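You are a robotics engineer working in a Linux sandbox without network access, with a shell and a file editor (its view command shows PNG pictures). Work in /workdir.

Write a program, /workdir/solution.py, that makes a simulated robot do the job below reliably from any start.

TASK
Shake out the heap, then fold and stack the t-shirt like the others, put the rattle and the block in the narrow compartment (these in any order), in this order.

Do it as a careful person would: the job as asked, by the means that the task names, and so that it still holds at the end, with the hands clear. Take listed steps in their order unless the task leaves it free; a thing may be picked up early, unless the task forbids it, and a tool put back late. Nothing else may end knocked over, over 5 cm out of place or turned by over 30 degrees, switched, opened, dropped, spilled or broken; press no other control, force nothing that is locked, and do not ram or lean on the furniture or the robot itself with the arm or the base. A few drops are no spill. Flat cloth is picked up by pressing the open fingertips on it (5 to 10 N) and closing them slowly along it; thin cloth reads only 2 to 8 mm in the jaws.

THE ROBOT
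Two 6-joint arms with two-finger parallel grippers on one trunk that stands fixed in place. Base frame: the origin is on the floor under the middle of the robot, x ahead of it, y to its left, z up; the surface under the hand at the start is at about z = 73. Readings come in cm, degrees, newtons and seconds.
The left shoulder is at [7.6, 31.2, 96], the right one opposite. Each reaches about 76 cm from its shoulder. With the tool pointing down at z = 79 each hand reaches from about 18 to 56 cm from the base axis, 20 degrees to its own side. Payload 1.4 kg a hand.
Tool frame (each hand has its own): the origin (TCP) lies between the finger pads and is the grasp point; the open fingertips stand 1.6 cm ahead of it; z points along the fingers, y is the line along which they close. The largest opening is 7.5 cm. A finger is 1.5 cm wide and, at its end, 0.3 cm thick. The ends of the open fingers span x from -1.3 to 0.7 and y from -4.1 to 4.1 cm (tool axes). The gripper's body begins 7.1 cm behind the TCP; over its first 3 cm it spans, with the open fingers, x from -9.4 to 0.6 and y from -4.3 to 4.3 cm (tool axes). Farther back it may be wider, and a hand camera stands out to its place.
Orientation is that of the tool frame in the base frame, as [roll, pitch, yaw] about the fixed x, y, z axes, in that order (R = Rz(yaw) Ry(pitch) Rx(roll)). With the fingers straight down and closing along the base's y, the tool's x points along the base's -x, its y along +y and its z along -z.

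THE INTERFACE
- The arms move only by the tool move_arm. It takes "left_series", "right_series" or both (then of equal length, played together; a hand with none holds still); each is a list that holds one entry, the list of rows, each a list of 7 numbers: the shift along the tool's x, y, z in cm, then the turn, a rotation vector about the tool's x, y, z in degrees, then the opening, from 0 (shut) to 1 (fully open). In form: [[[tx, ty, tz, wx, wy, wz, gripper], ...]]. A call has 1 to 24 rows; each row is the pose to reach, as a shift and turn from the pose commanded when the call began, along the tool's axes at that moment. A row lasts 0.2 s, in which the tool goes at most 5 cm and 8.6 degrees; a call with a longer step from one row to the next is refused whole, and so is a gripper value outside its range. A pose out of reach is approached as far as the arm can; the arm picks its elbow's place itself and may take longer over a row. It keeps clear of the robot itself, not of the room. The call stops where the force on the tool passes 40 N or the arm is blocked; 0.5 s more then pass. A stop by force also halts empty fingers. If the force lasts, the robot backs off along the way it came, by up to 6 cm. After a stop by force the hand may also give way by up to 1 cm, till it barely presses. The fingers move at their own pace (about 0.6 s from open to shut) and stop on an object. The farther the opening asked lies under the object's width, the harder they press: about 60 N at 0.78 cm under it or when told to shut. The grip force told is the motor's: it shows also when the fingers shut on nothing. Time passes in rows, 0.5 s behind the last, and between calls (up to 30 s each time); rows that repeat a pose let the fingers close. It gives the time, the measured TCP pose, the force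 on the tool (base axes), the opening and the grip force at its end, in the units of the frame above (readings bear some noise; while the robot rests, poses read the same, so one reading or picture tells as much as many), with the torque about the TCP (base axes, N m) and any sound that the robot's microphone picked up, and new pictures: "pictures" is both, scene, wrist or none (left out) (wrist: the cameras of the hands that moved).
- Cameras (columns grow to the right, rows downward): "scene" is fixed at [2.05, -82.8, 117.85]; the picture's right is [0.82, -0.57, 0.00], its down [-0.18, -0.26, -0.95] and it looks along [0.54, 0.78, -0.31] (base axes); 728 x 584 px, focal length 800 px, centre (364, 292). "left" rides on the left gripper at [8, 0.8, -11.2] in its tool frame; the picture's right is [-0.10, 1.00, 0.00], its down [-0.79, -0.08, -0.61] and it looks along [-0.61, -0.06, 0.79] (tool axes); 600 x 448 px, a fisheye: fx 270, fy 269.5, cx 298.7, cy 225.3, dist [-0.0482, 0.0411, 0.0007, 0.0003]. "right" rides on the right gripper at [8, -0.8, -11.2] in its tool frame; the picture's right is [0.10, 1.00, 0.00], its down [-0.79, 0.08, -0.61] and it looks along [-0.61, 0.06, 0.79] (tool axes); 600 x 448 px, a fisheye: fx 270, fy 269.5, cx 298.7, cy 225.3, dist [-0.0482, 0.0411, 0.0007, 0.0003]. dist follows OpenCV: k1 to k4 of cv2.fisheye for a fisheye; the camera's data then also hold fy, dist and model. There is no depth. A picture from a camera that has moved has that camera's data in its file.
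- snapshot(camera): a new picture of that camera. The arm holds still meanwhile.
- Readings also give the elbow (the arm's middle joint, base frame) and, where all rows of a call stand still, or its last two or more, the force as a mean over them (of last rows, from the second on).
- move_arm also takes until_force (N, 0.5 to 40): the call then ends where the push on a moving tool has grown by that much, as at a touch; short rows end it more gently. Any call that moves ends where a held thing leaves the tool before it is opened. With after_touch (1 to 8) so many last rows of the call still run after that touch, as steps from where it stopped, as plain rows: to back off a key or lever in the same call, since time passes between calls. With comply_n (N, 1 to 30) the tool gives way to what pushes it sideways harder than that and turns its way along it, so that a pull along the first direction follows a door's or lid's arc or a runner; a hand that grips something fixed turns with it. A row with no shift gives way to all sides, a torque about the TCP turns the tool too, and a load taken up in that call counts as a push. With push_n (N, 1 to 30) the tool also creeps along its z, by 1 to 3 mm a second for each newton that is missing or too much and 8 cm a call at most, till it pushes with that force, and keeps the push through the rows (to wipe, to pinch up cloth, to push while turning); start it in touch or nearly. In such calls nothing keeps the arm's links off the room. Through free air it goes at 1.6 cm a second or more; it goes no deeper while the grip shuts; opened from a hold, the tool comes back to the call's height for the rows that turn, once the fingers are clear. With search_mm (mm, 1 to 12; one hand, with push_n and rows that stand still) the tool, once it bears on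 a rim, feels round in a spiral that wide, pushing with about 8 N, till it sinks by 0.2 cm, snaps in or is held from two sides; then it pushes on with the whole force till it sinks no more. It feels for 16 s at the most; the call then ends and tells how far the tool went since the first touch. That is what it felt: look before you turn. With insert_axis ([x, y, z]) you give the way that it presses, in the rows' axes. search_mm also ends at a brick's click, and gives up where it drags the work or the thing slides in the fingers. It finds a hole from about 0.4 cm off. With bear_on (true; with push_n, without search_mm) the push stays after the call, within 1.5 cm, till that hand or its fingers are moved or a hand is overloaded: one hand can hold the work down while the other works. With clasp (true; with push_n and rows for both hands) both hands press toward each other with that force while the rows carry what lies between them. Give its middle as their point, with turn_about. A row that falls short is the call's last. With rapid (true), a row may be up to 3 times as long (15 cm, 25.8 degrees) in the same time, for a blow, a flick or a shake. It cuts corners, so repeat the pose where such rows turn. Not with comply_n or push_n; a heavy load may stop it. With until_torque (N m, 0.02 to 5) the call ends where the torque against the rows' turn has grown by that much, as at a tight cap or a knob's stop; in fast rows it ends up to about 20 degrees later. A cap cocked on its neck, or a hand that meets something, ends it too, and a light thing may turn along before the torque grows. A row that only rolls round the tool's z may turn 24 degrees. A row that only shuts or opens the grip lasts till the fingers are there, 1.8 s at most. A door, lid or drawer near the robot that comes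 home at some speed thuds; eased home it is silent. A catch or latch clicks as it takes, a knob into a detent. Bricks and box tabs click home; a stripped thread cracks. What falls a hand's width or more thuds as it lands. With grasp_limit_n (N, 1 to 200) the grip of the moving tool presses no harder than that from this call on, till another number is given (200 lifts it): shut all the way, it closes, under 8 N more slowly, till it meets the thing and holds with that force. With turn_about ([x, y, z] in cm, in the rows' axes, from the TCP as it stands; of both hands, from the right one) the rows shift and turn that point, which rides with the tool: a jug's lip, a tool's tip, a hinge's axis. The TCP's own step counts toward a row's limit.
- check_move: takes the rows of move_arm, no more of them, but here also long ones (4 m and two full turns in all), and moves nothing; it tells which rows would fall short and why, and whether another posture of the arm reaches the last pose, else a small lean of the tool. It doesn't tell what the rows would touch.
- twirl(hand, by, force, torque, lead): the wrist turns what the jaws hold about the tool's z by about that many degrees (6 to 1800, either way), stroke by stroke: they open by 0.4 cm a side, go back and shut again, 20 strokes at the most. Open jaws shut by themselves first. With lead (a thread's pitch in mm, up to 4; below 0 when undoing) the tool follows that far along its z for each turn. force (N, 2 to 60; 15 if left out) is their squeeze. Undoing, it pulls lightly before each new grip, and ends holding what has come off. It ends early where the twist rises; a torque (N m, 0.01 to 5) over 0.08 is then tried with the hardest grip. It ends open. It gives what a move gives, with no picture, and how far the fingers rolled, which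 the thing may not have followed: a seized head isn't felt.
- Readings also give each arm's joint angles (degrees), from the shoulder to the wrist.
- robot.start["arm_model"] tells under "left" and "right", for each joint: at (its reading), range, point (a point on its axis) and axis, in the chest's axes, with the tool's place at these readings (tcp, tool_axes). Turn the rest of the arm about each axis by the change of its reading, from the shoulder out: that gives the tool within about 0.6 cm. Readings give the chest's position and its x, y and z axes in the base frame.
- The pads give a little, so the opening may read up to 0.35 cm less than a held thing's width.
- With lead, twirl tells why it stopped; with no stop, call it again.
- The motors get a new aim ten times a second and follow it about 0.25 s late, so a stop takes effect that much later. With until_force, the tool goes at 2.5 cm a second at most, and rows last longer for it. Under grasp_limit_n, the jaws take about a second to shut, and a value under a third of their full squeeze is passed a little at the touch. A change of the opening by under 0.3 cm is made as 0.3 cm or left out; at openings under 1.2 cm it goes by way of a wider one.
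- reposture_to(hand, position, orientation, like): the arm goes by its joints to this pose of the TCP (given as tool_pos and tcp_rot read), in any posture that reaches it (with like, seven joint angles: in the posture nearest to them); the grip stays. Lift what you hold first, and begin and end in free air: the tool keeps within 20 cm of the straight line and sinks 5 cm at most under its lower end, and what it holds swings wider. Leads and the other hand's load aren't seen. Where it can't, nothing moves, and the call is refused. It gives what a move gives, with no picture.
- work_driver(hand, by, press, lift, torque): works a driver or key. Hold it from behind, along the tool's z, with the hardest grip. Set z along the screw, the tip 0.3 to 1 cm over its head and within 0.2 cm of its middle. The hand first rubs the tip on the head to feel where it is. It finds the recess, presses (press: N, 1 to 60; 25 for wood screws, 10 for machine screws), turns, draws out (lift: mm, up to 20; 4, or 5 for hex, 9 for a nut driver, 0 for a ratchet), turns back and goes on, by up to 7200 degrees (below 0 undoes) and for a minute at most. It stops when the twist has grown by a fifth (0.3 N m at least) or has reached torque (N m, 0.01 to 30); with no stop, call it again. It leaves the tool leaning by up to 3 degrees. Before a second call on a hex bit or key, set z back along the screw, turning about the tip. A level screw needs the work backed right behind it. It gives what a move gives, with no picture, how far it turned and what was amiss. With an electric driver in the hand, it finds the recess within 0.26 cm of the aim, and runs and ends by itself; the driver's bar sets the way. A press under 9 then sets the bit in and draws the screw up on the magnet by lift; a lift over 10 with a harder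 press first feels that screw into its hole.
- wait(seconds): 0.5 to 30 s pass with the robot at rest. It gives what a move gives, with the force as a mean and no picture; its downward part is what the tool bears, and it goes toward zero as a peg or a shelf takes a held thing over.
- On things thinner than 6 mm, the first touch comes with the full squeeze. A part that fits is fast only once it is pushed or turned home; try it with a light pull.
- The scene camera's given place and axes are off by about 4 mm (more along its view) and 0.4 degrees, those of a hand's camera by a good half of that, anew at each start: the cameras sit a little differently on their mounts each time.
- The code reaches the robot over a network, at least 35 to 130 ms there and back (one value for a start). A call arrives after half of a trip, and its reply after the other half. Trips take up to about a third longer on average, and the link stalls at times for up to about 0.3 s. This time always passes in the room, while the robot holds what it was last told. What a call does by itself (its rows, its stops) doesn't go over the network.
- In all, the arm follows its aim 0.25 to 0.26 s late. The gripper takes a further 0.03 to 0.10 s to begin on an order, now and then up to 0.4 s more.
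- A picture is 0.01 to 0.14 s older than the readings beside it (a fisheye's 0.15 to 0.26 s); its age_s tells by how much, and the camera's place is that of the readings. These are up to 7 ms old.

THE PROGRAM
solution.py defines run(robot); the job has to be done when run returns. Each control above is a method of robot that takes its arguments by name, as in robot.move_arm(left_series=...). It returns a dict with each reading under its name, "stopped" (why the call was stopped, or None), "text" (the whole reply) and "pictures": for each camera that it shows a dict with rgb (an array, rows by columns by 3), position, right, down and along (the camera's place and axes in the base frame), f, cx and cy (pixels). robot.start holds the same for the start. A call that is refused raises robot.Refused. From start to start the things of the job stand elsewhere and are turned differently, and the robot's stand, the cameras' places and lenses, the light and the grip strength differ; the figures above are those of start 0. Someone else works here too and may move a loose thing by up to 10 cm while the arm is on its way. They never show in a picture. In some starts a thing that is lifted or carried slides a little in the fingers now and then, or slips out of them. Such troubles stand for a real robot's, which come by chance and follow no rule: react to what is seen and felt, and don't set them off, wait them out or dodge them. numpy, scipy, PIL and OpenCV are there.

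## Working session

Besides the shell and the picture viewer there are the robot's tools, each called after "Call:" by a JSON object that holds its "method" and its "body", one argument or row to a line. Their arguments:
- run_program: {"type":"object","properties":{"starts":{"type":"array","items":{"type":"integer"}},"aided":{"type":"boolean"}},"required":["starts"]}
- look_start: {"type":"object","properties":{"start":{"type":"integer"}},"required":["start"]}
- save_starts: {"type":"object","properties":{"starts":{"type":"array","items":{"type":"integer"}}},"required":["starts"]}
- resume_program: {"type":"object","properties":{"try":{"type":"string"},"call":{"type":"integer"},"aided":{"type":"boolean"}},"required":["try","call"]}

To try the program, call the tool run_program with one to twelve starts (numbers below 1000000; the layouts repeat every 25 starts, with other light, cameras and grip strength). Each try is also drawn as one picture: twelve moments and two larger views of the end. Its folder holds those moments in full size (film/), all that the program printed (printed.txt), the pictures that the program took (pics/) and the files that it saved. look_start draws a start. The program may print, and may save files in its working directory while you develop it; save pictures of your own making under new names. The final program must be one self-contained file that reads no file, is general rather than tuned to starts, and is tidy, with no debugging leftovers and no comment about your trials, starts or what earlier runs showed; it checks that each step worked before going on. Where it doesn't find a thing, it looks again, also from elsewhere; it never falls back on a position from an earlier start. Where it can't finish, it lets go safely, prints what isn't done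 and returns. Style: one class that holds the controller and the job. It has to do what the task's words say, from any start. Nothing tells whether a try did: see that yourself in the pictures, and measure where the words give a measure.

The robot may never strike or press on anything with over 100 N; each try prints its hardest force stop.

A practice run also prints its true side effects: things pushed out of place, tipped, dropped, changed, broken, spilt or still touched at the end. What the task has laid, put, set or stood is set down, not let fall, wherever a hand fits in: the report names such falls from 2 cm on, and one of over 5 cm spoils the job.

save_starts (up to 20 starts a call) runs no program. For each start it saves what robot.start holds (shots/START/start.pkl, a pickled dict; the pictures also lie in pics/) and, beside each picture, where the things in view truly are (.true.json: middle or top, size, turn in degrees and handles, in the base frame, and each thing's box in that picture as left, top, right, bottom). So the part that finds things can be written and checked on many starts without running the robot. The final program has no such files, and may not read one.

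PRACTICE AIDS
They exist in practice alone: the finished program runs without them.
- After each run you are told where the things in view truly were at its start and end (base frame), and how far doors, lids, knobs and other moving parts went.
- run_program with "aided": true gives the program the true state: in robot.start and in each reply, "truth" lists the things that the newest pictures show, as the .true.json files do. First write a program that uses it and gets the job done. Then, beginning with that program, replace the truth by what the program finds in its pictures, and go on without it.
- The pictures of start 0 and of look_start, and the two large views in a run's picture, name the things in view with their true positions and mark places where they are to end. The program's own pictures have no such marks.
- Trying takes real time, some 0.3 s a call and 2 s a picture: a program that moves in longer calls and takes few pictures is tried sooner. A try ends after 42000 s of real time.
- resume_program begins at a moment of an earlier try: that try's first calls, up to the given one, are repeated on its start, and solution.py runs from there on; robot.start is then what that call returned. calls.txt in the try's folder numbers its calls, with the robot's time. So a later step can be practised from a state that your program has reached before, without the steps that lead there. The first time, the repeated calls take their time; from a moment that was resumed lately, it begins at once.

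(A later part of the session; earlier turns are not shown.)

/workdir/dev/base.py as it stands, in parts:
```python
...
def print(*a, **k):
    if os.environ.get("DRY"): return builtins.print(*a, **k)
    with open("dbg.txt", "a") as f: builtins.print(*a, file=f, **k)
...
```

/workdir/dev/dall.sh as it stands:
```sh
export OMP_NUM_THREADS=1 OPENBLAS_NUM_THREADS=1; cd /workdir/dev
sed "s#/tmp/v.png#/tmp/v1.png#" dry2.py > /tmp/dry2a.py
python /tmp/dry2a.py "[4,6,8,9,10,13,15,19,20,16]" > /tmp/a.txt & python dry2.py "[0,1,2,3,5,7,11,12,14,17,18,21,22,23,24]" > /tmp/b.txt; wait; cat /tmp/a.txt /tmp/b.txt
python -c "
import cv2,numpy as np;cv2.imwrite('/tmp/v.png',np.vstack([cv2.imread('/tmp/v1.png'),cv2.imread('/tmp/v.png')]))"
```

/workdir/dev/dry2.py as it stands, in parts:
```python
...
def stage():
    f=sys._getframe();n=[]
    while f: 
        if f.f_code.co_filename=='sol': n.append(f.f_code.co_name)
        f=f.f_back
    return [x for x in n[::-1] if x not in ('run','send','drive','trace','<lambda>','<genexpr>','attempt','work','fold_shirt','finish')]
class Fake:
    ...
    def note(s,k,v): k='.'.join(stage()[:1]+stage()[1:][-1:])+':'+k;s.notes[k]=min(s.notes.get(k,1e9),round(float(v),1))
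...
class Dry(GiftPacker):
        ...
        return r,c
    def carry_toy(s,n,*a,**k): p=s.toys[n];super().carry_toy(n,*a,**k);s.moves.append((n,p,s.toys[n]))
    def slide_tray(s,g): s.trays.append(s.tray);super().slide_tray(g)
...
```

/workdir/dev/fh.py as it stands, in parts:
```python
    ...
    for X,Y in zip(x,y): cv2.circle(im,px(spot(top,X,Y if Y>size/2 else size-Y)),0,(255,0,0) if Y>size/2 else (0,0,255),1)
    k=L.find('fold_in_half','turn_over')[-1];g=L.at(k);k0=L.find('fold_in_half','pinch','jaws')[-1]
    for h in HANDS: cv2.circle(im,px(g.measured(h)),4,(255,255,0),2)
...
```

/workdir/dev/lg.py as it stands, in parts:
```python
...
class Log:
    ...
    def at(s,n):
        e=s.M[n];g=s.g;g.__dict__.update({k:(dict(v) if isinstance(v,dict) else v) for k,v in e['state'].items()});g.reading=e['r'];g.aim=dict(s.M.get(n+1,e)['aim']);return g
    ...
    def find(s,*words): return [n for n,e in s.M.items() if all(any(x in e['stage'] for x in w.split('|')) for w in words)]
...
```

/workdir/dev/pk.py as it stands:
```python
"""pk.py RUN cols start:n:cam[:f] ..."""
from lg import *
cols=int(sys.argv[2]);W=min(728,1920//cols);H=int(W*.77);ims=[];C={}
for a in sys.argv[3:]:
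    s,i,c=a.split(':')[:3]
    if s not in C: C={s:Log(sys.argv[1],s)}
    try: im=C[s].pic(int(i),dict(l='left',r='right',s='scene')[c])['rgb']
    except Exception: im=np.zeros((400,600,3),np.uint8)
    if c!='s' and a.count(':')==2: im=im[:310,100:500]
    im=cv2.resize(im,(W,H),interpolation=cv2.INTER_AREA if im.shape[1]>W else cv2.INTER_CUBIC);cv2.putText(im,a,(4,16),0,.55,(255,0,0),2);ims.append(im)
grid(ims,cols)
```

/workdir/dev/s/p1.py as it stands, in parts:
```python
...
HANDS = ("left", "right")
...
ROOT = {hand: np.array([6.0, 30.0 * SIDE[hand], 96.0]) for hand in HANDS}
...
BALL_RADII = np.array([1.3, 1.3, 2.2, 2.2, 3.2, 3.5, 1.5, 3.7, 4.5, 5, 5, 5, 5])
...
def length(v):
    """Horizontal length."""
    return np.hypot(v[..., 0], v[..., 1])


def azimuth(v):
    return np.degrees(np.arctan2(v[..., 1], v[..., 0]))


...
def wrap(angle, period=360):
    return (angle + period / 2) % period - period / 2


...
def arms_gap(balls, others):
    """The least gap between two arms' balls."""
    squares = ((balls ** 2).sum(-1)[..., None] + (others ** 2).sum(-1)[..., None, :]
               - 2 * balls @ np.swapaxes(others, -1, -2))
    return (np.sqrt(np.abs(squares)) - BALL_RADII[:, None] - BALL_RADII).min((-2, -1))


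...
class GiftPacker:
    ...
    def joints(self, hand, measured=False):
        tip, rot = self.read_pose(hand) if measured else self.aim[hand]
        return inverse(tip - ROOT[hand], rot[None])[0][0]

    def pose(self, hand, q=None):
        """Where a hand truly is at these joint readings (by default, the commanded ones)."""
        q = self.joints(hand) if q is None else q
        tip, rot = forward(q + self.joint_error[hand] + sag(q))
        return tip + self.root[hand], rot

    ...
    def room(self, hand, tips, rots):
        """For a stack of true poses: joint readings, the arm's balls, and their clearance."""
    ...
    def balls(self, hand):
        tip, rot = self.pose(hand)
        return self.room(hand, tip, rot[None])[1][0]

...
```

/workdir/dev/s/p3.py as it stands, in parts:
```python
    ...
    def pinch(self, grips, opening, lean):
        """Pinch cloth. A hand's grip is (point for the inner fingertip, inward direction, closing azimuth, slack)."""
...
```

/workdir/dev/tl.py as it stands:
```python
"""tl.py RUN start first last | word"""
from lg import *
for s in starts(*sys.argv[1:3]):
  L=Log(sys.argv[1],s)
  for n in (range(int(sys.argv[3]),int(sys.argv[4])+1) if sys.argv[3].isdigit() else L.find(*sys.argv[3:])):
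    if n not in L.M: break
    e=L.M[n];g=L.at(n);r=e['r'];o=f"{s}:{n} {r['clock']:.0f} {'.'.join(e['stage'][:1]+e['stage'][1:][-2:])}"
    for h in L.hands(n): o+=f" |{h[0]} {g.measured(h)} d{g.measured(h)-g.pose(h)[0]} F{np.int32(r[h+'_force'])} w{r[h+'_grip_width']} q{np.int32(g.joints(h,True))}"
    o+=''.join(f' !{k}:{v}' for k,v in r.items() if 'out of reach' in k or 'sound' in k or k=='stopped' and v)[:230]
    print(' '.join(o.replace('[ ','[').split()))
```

View /tmp/v.png

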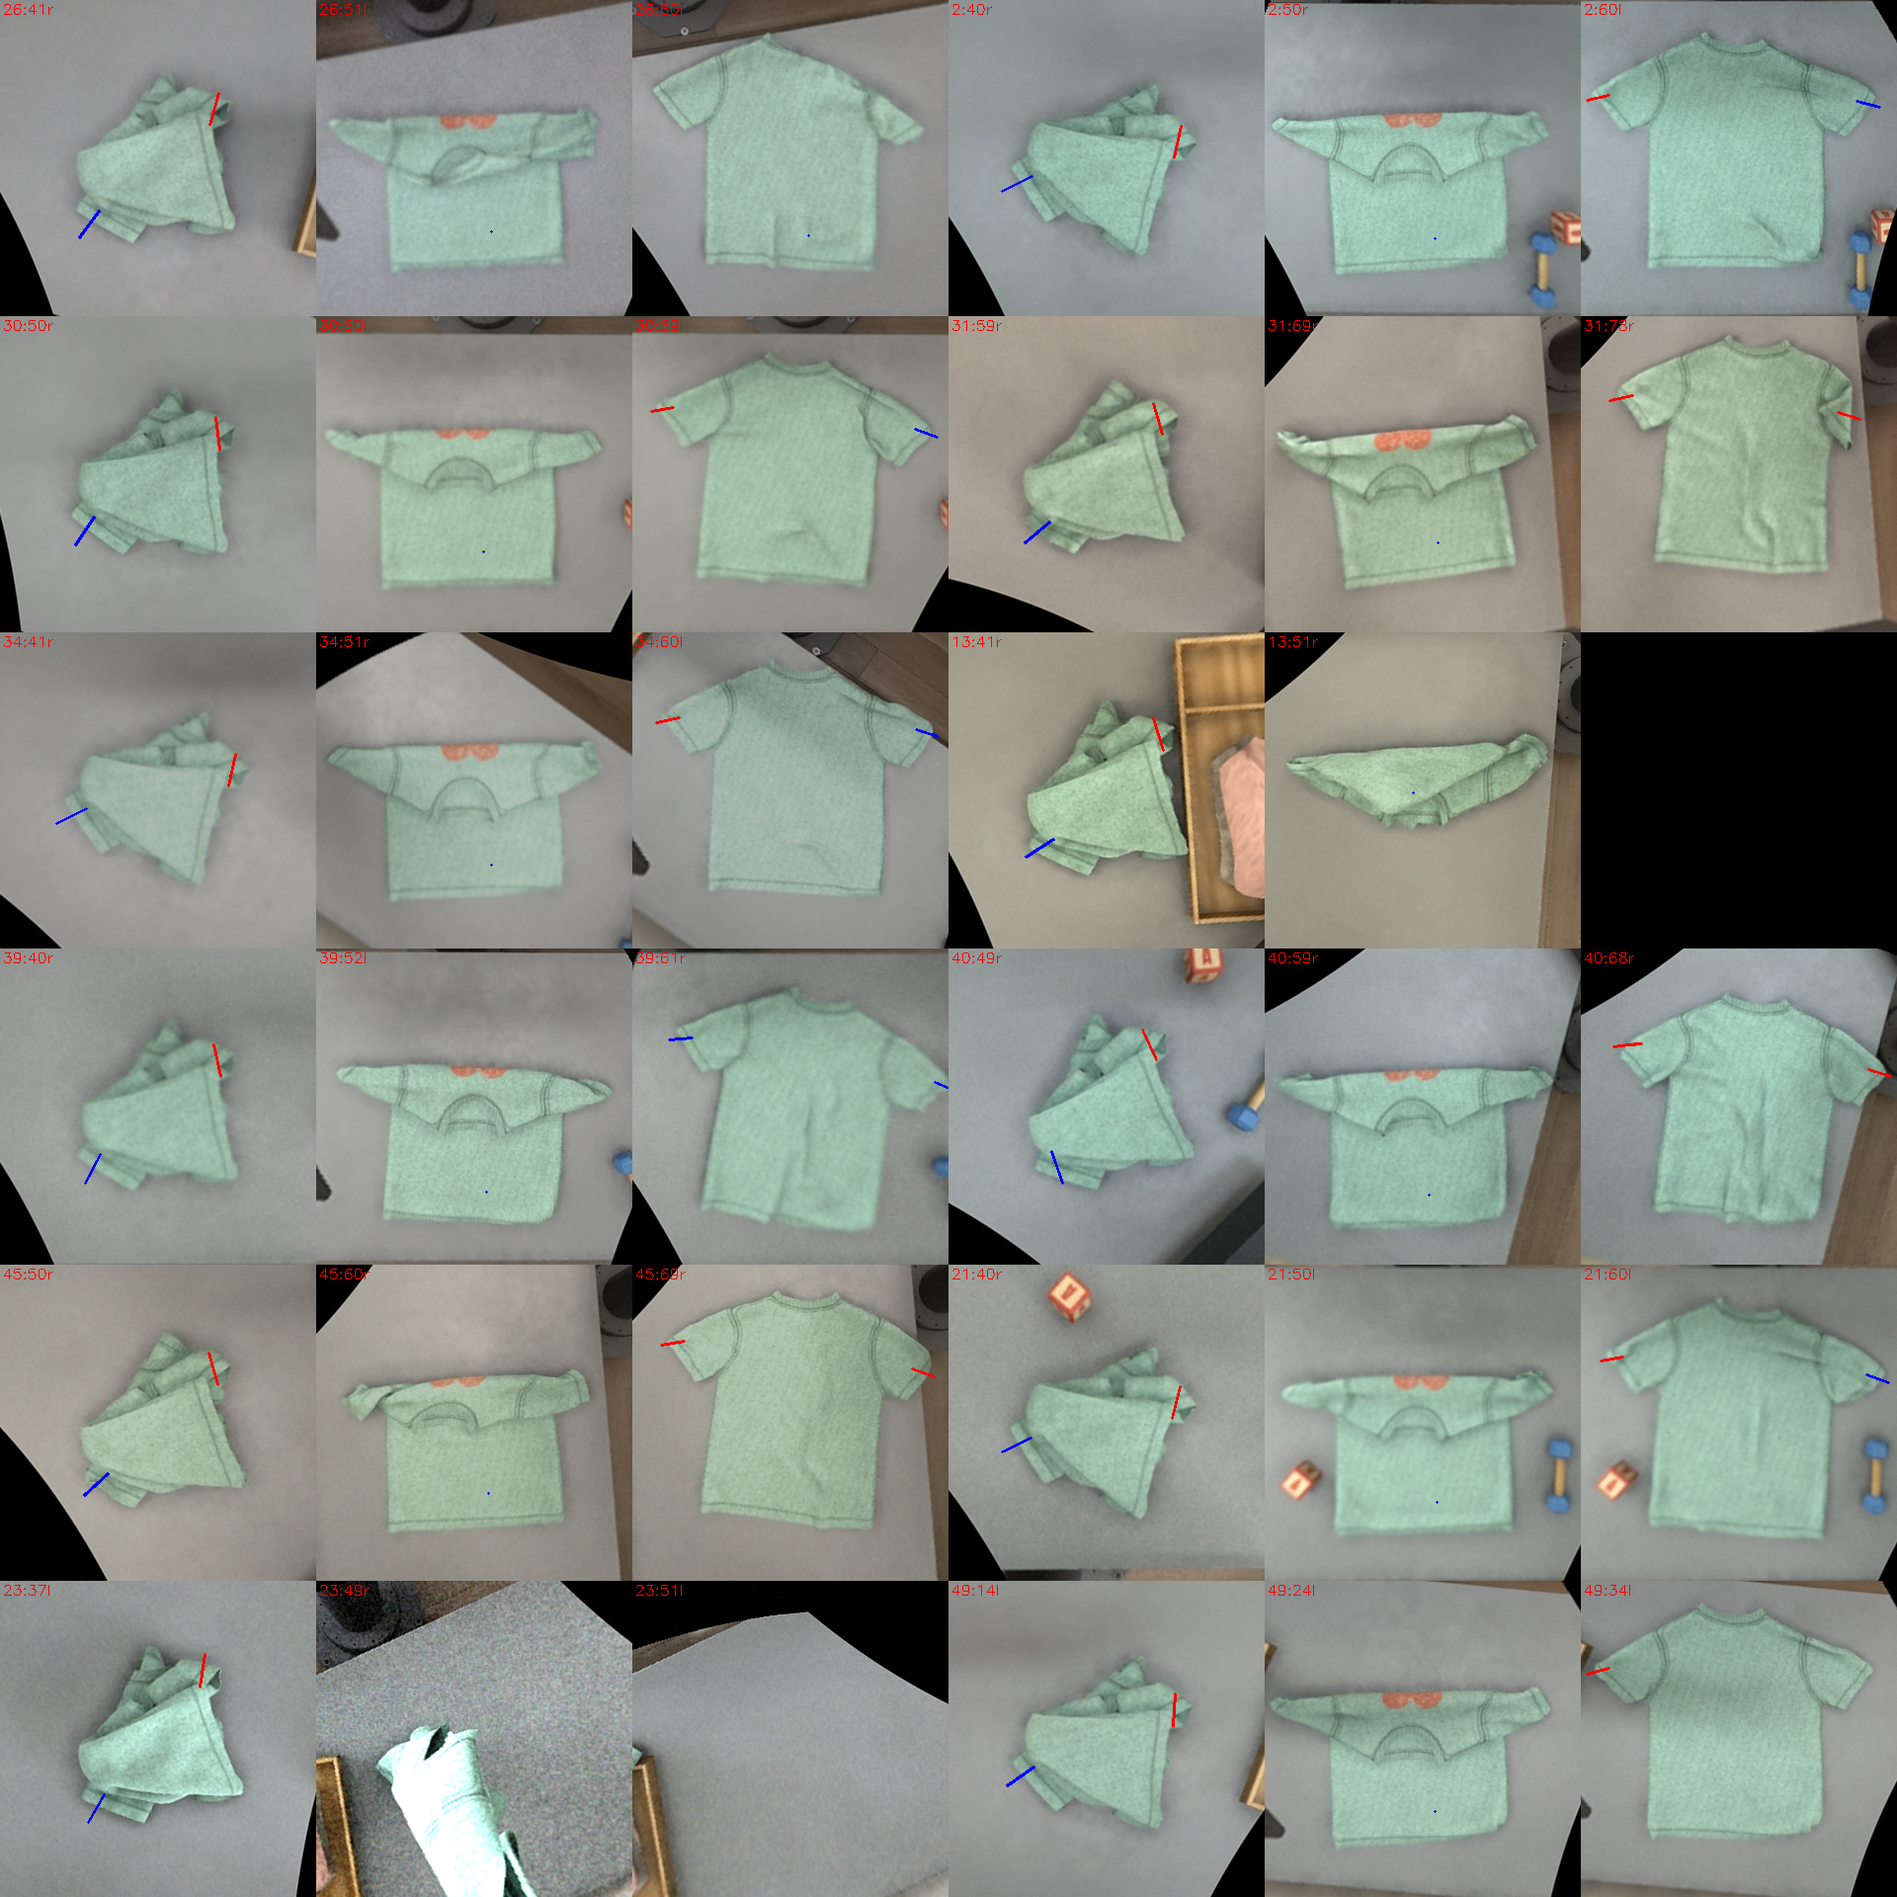

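```bash
cd /workdir/dev; cp -r s s021; python - <<'E'
t=open('dry2.py').read()
t=t.replace("    def carry_toy(s,n,*a,**k):","""    def pinch(s,grips,*a,**k):
        out=super().pinch(grips,*a,**k);st=stage()
        off=[abs(wrap(azimuth(out[h][1][:,1])-grips[h][2],180)) for h in grips];tilt=max(abs(np.degrees(np.arcsin(s.pose(h)[1][2,1]))) for h in grips)
        gap=arms_gap(s.balls('left'),s.balls('right'))
        if tilt>2: s.robot.note('TILT',-tilt)
        if 'pinch_end' in st: s.robot.notes[st[0][:6]]='%d/%d,g%.1f'%(*off,gap)
        return out
    def carry_toy(s,n,*a,**k):""")
open('dry2.py','w').write(t)
E
time bash dall.sh
```

```text
4 a 230 T 284+18 toys 4 fold_sides.fold_edge:TILT=-16.1 fold_i=15/0,g6.3 stack=0/20,g2.9 
6 a 220 T 297+17 toys 4 fold_sides.fold_edge:TILT=-16.5 fold_i=0/0,g5.7 stack=5/4,g3.0 
8 a 220 T 315+19 toys 4 fold_sides.fold_edge:TILT=-9.2 fold_i=0/0,g5.9 stack=5/5,g4.5 
9 a 165 T 303+20 toys 6 fold_i=0/0,g7.5 stack=5/0,g6.6 
10 a 230 T 302+19 toys 4 fold_sides.fold_edge:TILT=-12.4 fold_i=0/0,g6.2 stack=0/20,g3.1 
13 a 230 T 283+16 toys 4 fold_sides.fold_edge:TILT=-13.8 fold_i=0/0,g6.8 stack=0/15,g3.6 
15 a 235 T 286+17 toys 4 fold_sides.fold_edge:TILT=-13.3 fold_i=0/10,g5.1 stack.pinch_end:TILT=-2.8 stack=5/15,g2.5 
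19 a 235 T 309+17 toys 4 fold_sides.fold_edge:TILT=-13.2 fold_i=0/0,g5.2 stack.pinch_end:TILT=-2.8 stack=5/15,g2.5 
20 a 220 T 300+18 toys 4 fold_sides.fold_edge:TILT=-11.4 fold_i=0/0,g6.0 stack=10/10,g4.6 
16 a 180 T 280+17 toys 4 fold_i=0/0,g7.6 stack=0/0,g7.8 
0 a 170 T 314+20 toys 6 fold_sides.fold_edge:TILT=-2.4 fold_i=0/0,g7.6 stack=0/0,g7.9 
1 a 170 T 308+19 toys 6 pick_heap:TILT=-4.5 fold_sides.fold_edge:TILT=-2.2 fold_i=0/0,g7.6 stack=0/0,g7.9 
2 a 180 T 315+21 toys 6 fold_i=0/0,g7.6 stack=0/0,g7.8 
3 a 180 T 312+20 toys 5 fold_i=0/0,g7.6 stack=0/0,g7.5 
5 a 180 T 311+18 toys 6 fold_i=0/0,g7.6 stack=0/0,g7.8 
7 a 180 T 315+19 toys 6 fold_sides.fold_edge:TILT=-12.8 fold_i=0/0,g7.6 stack=0/0,g7.8 
11 a 180 T 284+18 toys 6 pick_heap:TILT=-9.1 fold_i=0/0,g7.6 stack=0/0,g7.8 
12 a 175 T 294+17 toys 5 fold_sides.fold_edge:TILT=-5.1 fold_i=0/0,g7.5 stack=0/0,g7.9 
14 a 180 T 311+19 toys 6 fold_i=0/0,g7.6 stack=0/0,g7.5 
17 a 175 T 295+18 toys 5 fold_sides.fold_edge:TILT=-5.0 fold_i=0/0,g7.7 stack=0/0,g7.9 
18 a 165 T 321+18 toys 6 fold_i=0/0,g7.6 stack=0/0,g7.7 
21 a 180 T 311+19 toys 6 fold_i=0/0,g7.6 stack=0/0,g7.8 
22 a 180 T 297+17 toys 5 fold_i=0/0,g7.6 stack=0/0,g7.8 
23 a 155 T 298+19 toys 5 fold_i=0/0,g6.6 stack=0/0,g7.8 
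24 a 185 T 253+16 toys 4 smooth.brush:rgap=-1.0 fold_i=10/0,g7.4 stack=0/0,g7.8 
real	4m40.808s
user	7m32.841s
sys	0m3.615s
```

View /tmp/v.png

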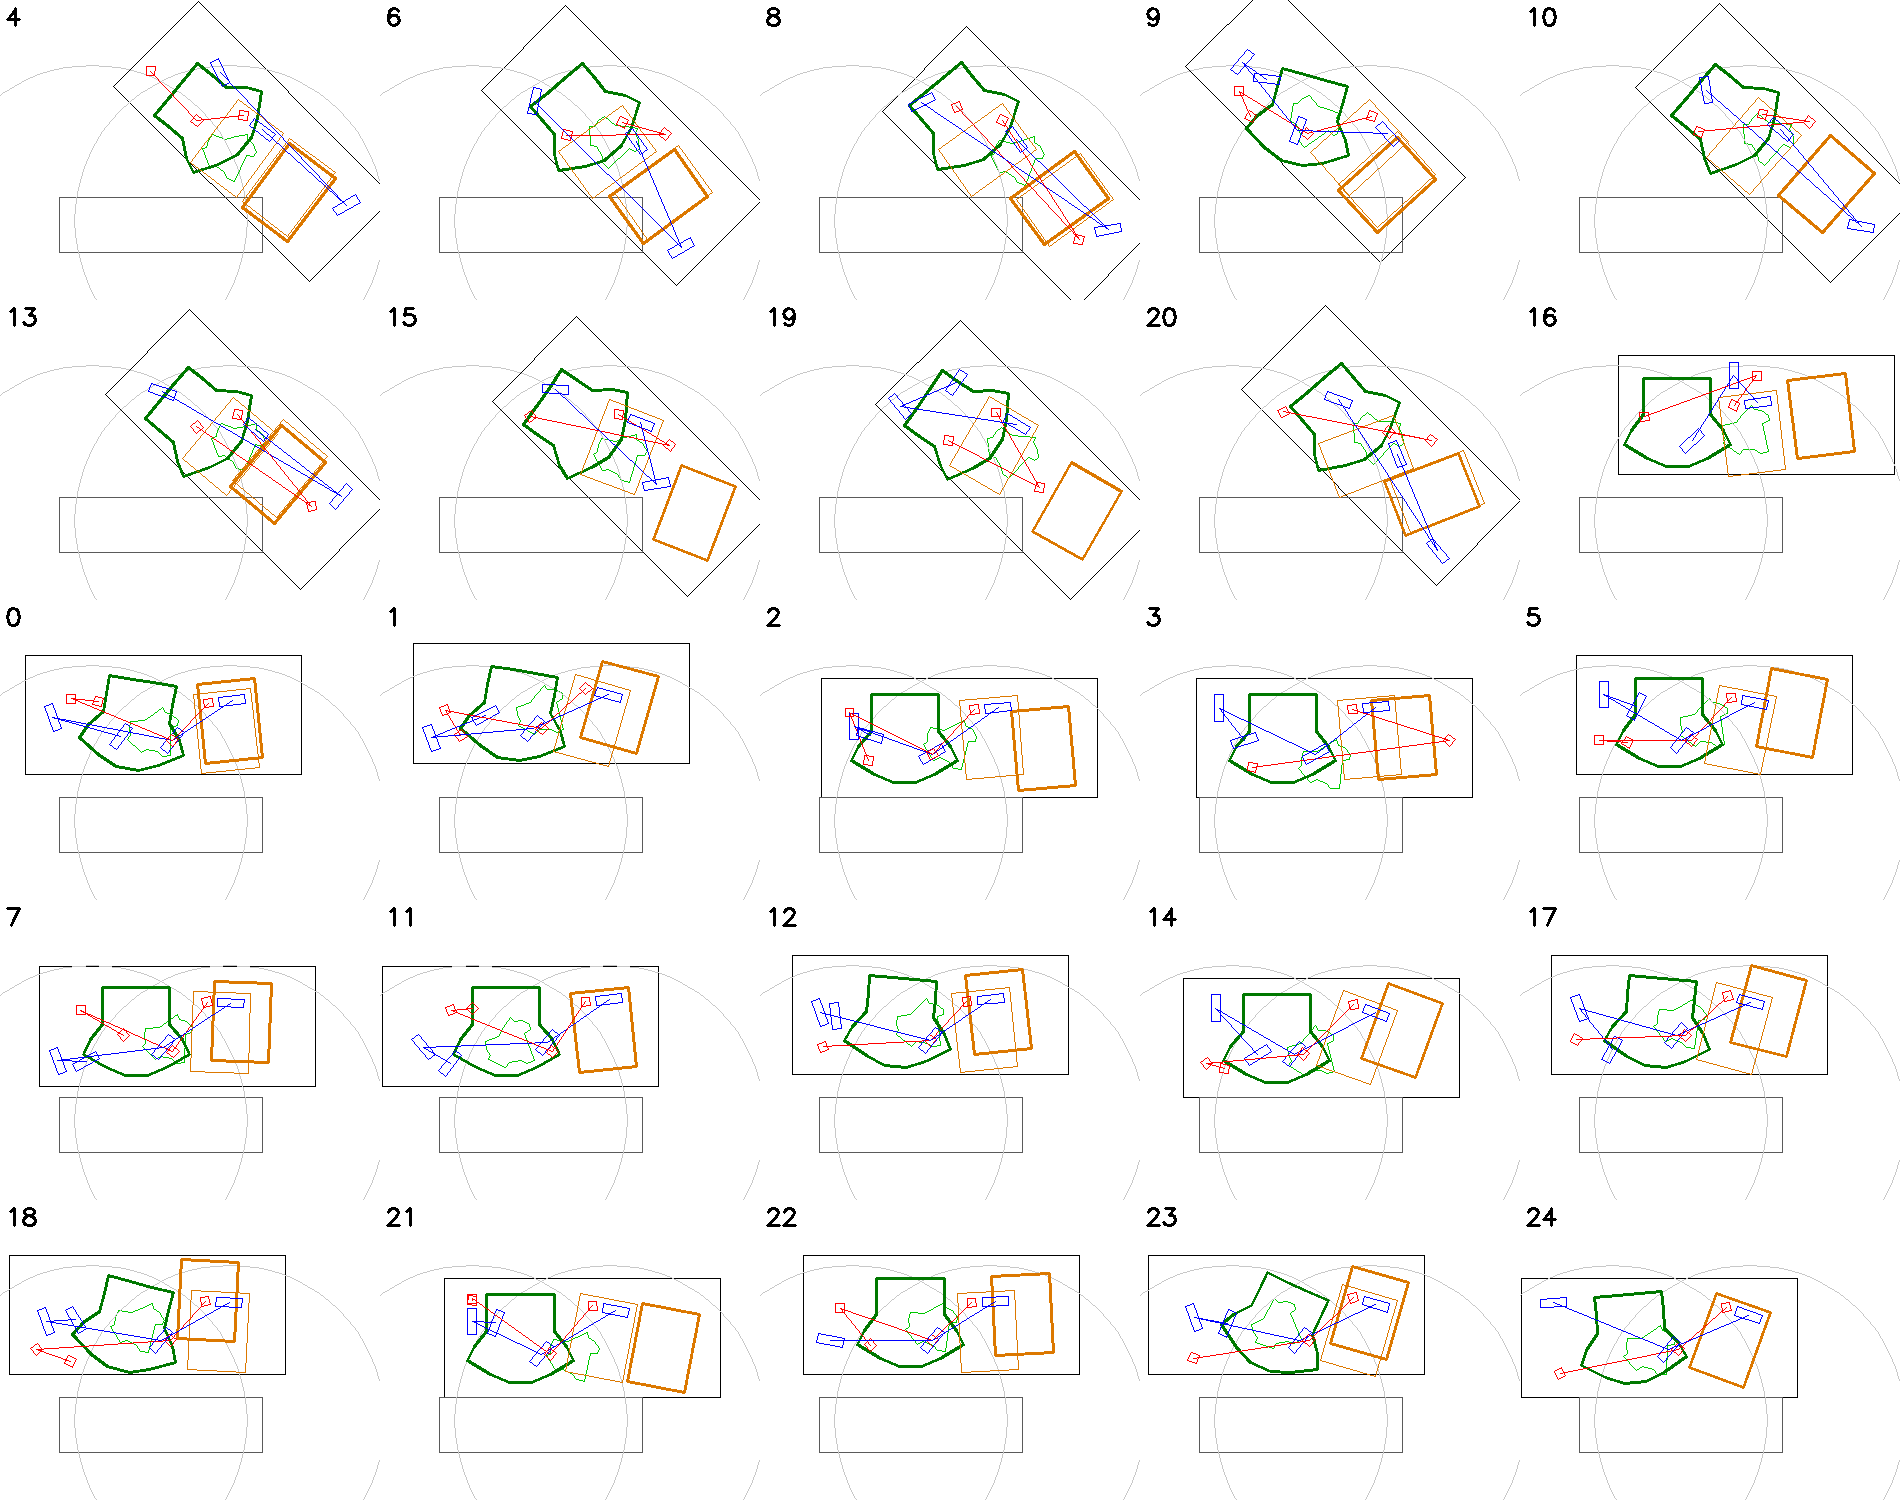

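```bash
cd /workdir/dev; cat > px.py <<'E'
from lg import *
for s,st in (('40','stack'),('45','stack'),('31','fold_in_half'),('21','stack')):
    L=Log('021',s);n=L.find(st,'lower')[0];g=L.at(n-1);print(s,n)
    for h in HANDS:
        p,R=g.pose(h,g.joints(h,True));print('  ',h,p,'x',R[:,0].round(2),'y',R[:,1].round(2),'z',R[:,2].round(2),g.joints(h,True).round(), 'az',azimuth(p-ROOT[h]).round(),length(p-ROOT[h]).round())
    B=[g.room(h,g.pose(h,g.joints(h,True))[0],g.pose(h,g.joints(h,True))[1][None])[1][0] for h in HANDS]
    D=np.linalg.norm(B[0][:,None]-B[1],axis=2)-BALL_RADII[:,None]-BALL_RADII;print('   gap',D.min().round(1),np.unravel_index(D.argmin(),D.shape))
E
python px.py
```

```text
40 120
   left [45.5 -9.3 80.9] x [-0.6  0.5 -0.7] y [0.6 0.8 0. ] z [ 0.5 -0.4 -0.7] [-46.  42.  92.   2.   5.   8.] az -45.0 56.0
   right [ 53.8 -15.9  80.6] x [-0.6  0.5 -0.6] y [0.3 0.9 0.4] z [ 0.7  0.1 -0.7] [ 16.  30. 120. -18.  -6. -43.] az 16.0 50.0
   gap 3.5 (1, 4)
45 113
   left [ 47.4 -12.6  80.6] x [-0.5  0.5 -0.7] y [ 0.7  0.7 -0. ] z [ 0.5 -0.5 -0.7] [-46.  51.  78.   9.   0.   0.] az -46.0 59.0
   right [ 55.3 -23.8  80.8] x [-0.8  0.3 -0.6] y [0.3 0.9 0. ] z [ 0.5 -0.2 -0.8] [ 11.  36.  97.  15. -17. -29.] az 7.0 50.0
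   gap 4.3 (3, 6)
31 110
   left [ 28.7 -21.2  80.7] x [-0.6  0.7 -0.4] y [ 0.8  0.6 -0.2] z [ 0.1 -0.5 -0.9] [-64.  50.  70.  26. -10.  13.] az -66.0 56.0
   right [ 37.5 -34.   80.7] x [-0.6  0.6 -0.5] y [0.6 0.7 0.2] z [ 0.5 -0.2 -0.8] [ -8.   1. 149.  -5.  -6. -36.] az -7.0 32.0
   gap 3.7 (3, 6)
21 105
   left [44.5 18.  80.6] x [ 0.1  0.8 -0.6] y [ 1.  -0.2  0. ] z [-0.1 -0.6 -0.8] [ -8.  36.  96.  47. -34. -91.] az -17.0 40.0
   right [42.7  3.  80.6] x [-0.1 -0.8 -0.6] y [-1.   0.2  0. ] z [ 0.1  0.6 -0.8] [36. 41. 90. 26. 24. 44.] az 42.0 49.0
   gap 8.9 (1, 0)
```

```bash
cd /workdir/dev; python tl.py 021 45 stack | cut -c1-260; python tl.py 020 10 stack | cut -c1-260; python pk.py 021 3 45:116:s 45:117:s 45:118:s 45:117:r:f 45:118:r:f 45:118:l:f
```

```text
45:110 250 stack.reach.travel |r [56.5 -17.8 105. ] d[-0.3 -0.1 -0.2] F[-2 0 0] w0.0 q[ 2 24 68 52 20 -90]
45:111 251 stack.view_of.look |r [56.5 -17.9 105.1] d[-0.3 -0.2 -0.1] F[-1 0 -1] w0.0 q[ 2 24 68 52 20 -90]
45:112 256 stack.reach.travel |l [47.4 -12.6 80.6] d[0.1 0.1 0.1] F[-2 1 0] w6.74 q[-45 50 77 9 0 0] |r [55.3 -23.8 80.8] d[0. -0.1 0.3] F[3 0 -1] w6.77 q[10 36 97 14 -16 -29]
45:113 258 stack.press.lower |l [48.3 -13.5 74.3] d[2.1 -2. 3.8] F[0 0 5] w6.74 q[-45 58 83 -11 0 0] |r [56.2 -23.4 73.4] d[2.3 0.4 2.6] F[-1 0 6] w6.77 q[11 45 103 -5 -16 -29]
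45:114 260 stack.pinch.jaws |l [48.7 -13.3 74.3] d[2.4 -1.7 3.8] F[0 0 4] w0.59 q[-45 58 83 -11 1 0] |r [56.6 -23. 73.7] d[2.7 0.8 2.8] F[0 1 5] w0.7 q[11 45 103 -6 -16 -29]
45:115 266 stack |l [44.9 -23.9 99.5] d[-0. 0.2 0.1] F[1 -1 0] w0.58 q[-45 46 61 10 -42 -62] |r [39. -34.3 99.4] d[0.4 0.3 0.1] F[1 1 0] w0.66 q[-9 9 87 76 -8 -74]
45:116 268 stack |l [39.7 -34.8 99. ] d[-0.8 -0. -0. ] F[0 0 0] w0.56 q[-53 62 50 -9 -49 -90] |r [29.3 -38.7 98.9] d[0.6 -0.1 -0.1] F[0 0 -1] w0.64 q[-29 -6 105 79 0 -85]
45:117 272 stack |l [34.6 -17.8 79.3] d[-0.2 0.1 0.3] F[0 0 2] w0.56 q[-41 62 99 -40 -74 -112] |r [23.7 -21.5 79.6] d[0.5 0.2 0.6] F[0 -2 7] w0.62 q[ 1 24 128 58 12 -113]
45:118 272 stack.settle |l [34.8 -17.9 79.1] d[-0.3 0. 0.5] F[-1 0 1] w0.56 q[-41 63 98 -40 -74 -112] |r [23.6 -21.5 79.4] d[1. 0.4 1. ] F[3 -2 9] w0.62 q[ 1 24 129 58 13 -113]
45:119 273 stack.release.jaws |l [34.9 -18.1 80. ] d[-0.2 -0.2 1.3] F[-1 0 1] w3.34 q[-41 63 98 -42 -75 -112] |r [22.5 -21.1 79.9] d[-0.1 0.8 1.5] F[2 0 10] w3.38 q[ 1 23 130 59 14 -112]
45:120 275 stack.release |l [34.8 -13.3 88.5] d[0.1 0.1 -0.1] F[0 0 -1] w3.36 q[-36 45 113 -42 -79 -114] |r [20.1 -18.2 88.2] d[-0.1 -0.2 -0.2] F[0 0 0] w3.42 q[ 16 10 123 79 11 -113]
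10:119 259 stack.reach.travel |r [49.3 -8.5 94.5] d[-0.4 0.1 0.1] F[-1 -1 -1] w0.0 q[37 41 56 77 -15 107]
10:120 260 stack.view_of.look |r [49.3 -8.5 94.6] d[-0.4 0.1 0.1] F[0 0 0] w0.0 q[37 41 56 77 -15 107]
10:121 265 stack.reach.travel |l [43.4 -11.9 80.3] d[0.1 0.1 -0.2] F[-1 1 0] w6.8 q[-48 44 88 6 5 9] |r [56.5 -20.5 80.6] d[-0.1 -0.1 0.1] F[0 0 1] w6.71 q[13 39 93 14 -12 -16]
10:122 267 stack.press.lower |l [44.1 -12.7 74.1] d[1.9 -1.9 3.5] F[0 0 5] w6.8 q[-48 53 94 -14 6 9] |r [57.9 -19.9 73.9] d[2.7 0.8 3.1] F[-1 0 7] w6.71 q[14 48 97 -4 -12 -16]
10:123 273 stack.pinch.jaws |l [44.3 -12.6 73.9] d[2.1 -1.8 3.4] F[0 0 4] w0.66 q[-48 53 94 -15 6 9] |r [58.2 -19.4 74. ] d[3. 1.3 3.2] F[-1 0 6] w0.81 q[14 48 98 -6 -12 -16]
10:124 279 stack |l [47.6 -25. 98.6] d[-0. 0.2 0.1] F[-2 1 0] w0.64 q[-46 51 52 12 -29 -38] |r [43.9 -39.2 98.4] d[0.3 0.4 -0.1] F[1 1 0] w0.77 q[-5 6 97 51 -28 -47]
10:125 280 stack |l [46.7 -32.9 98.6] d[-0.5 0. 0.3] F[1 -3 0] w0.64 q[-51 67 33 4 -30 -43] |r [38.3 -44.5 98.1] d[0.5 0.5 -0.2] F[1 0 0] w0.77 q[-14 2 101 55 -28 -50]
10:126 284 stack |l [32.7 -22. 79.9] d[-0.1 -0.3 0.9] F[1 -1 1] w0.62 q[-51 55 74 20 -47 -75] |r [23.9 -33.5 79.6] d[0.5 0.2 0.6] F[0 1 7] w0.75 q[11 -1 152 35 -34 -98]
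10:127 285 stack.settle |l [32.9 -21.8 79.3] d[-0.1 -0.5 1.3] F[0 0 0] w0.62 q[-51 55 74 19 -47 -75] |r [23.9 -33.6 79.4] d[1. 0.2 1. ] F[0 3 14] w0.75 q[11 -2 153 34 -34 -98]
10:128 287 stack.release.jaws |l [32.8 -21.7 78.9] d[-0.2 -0.4 0.8] F[0 0 2] w3.41 q[-51 56 73 20 -47 -75] |r [23.9 -33.7 79.8] d[1.1 0.2 1.4] F[0 0 0] w3.34 q[11 -2 152 35 -35 -98]
10:129 288 stack.release |l [31.2 -17.9 80.3] d[0. 0. 0.] F[1 -1 0] w3.41 q[-50 51 77 31 -46 -77] |r [21.9 -33.2 79.5] d[0. 0. 0.] F[0 0 1] w3.34 q[12 -2 153 39 -32 -99] !right hand out of reach, approached as far as the arm can:row 2 (row 2: the arm would mee
10:130 289 stack.release |l [31.1 -17.6 80.8] d[0. 0. 0.] F[0 0 -1] w3.41 q[-50 49 77 32 -46 -77] |r [21.9 -33.2 79.5] d[0. 0. 0.] F[1 -1 0] w3.34 q[12 -2 153 39 -32 -99] !right hand out of reach, approached as far as the arm can:row 1 (row 1: the arm would me
10:131 290 stack.release |l [30.9 -17.4 81. ] d[0. 0. 0.] F[0 0 0] w3.41 q[-50 49 78 32 -46 -77] |r [21.9 -33.2 79.5] d[0. 0. 0.] F[1 0 1] w3.34 q[12 -2 153 39 -32 -99] !right hand out of reach, approached as far as the arm can:row 1 (row 1: the arm would meet
```

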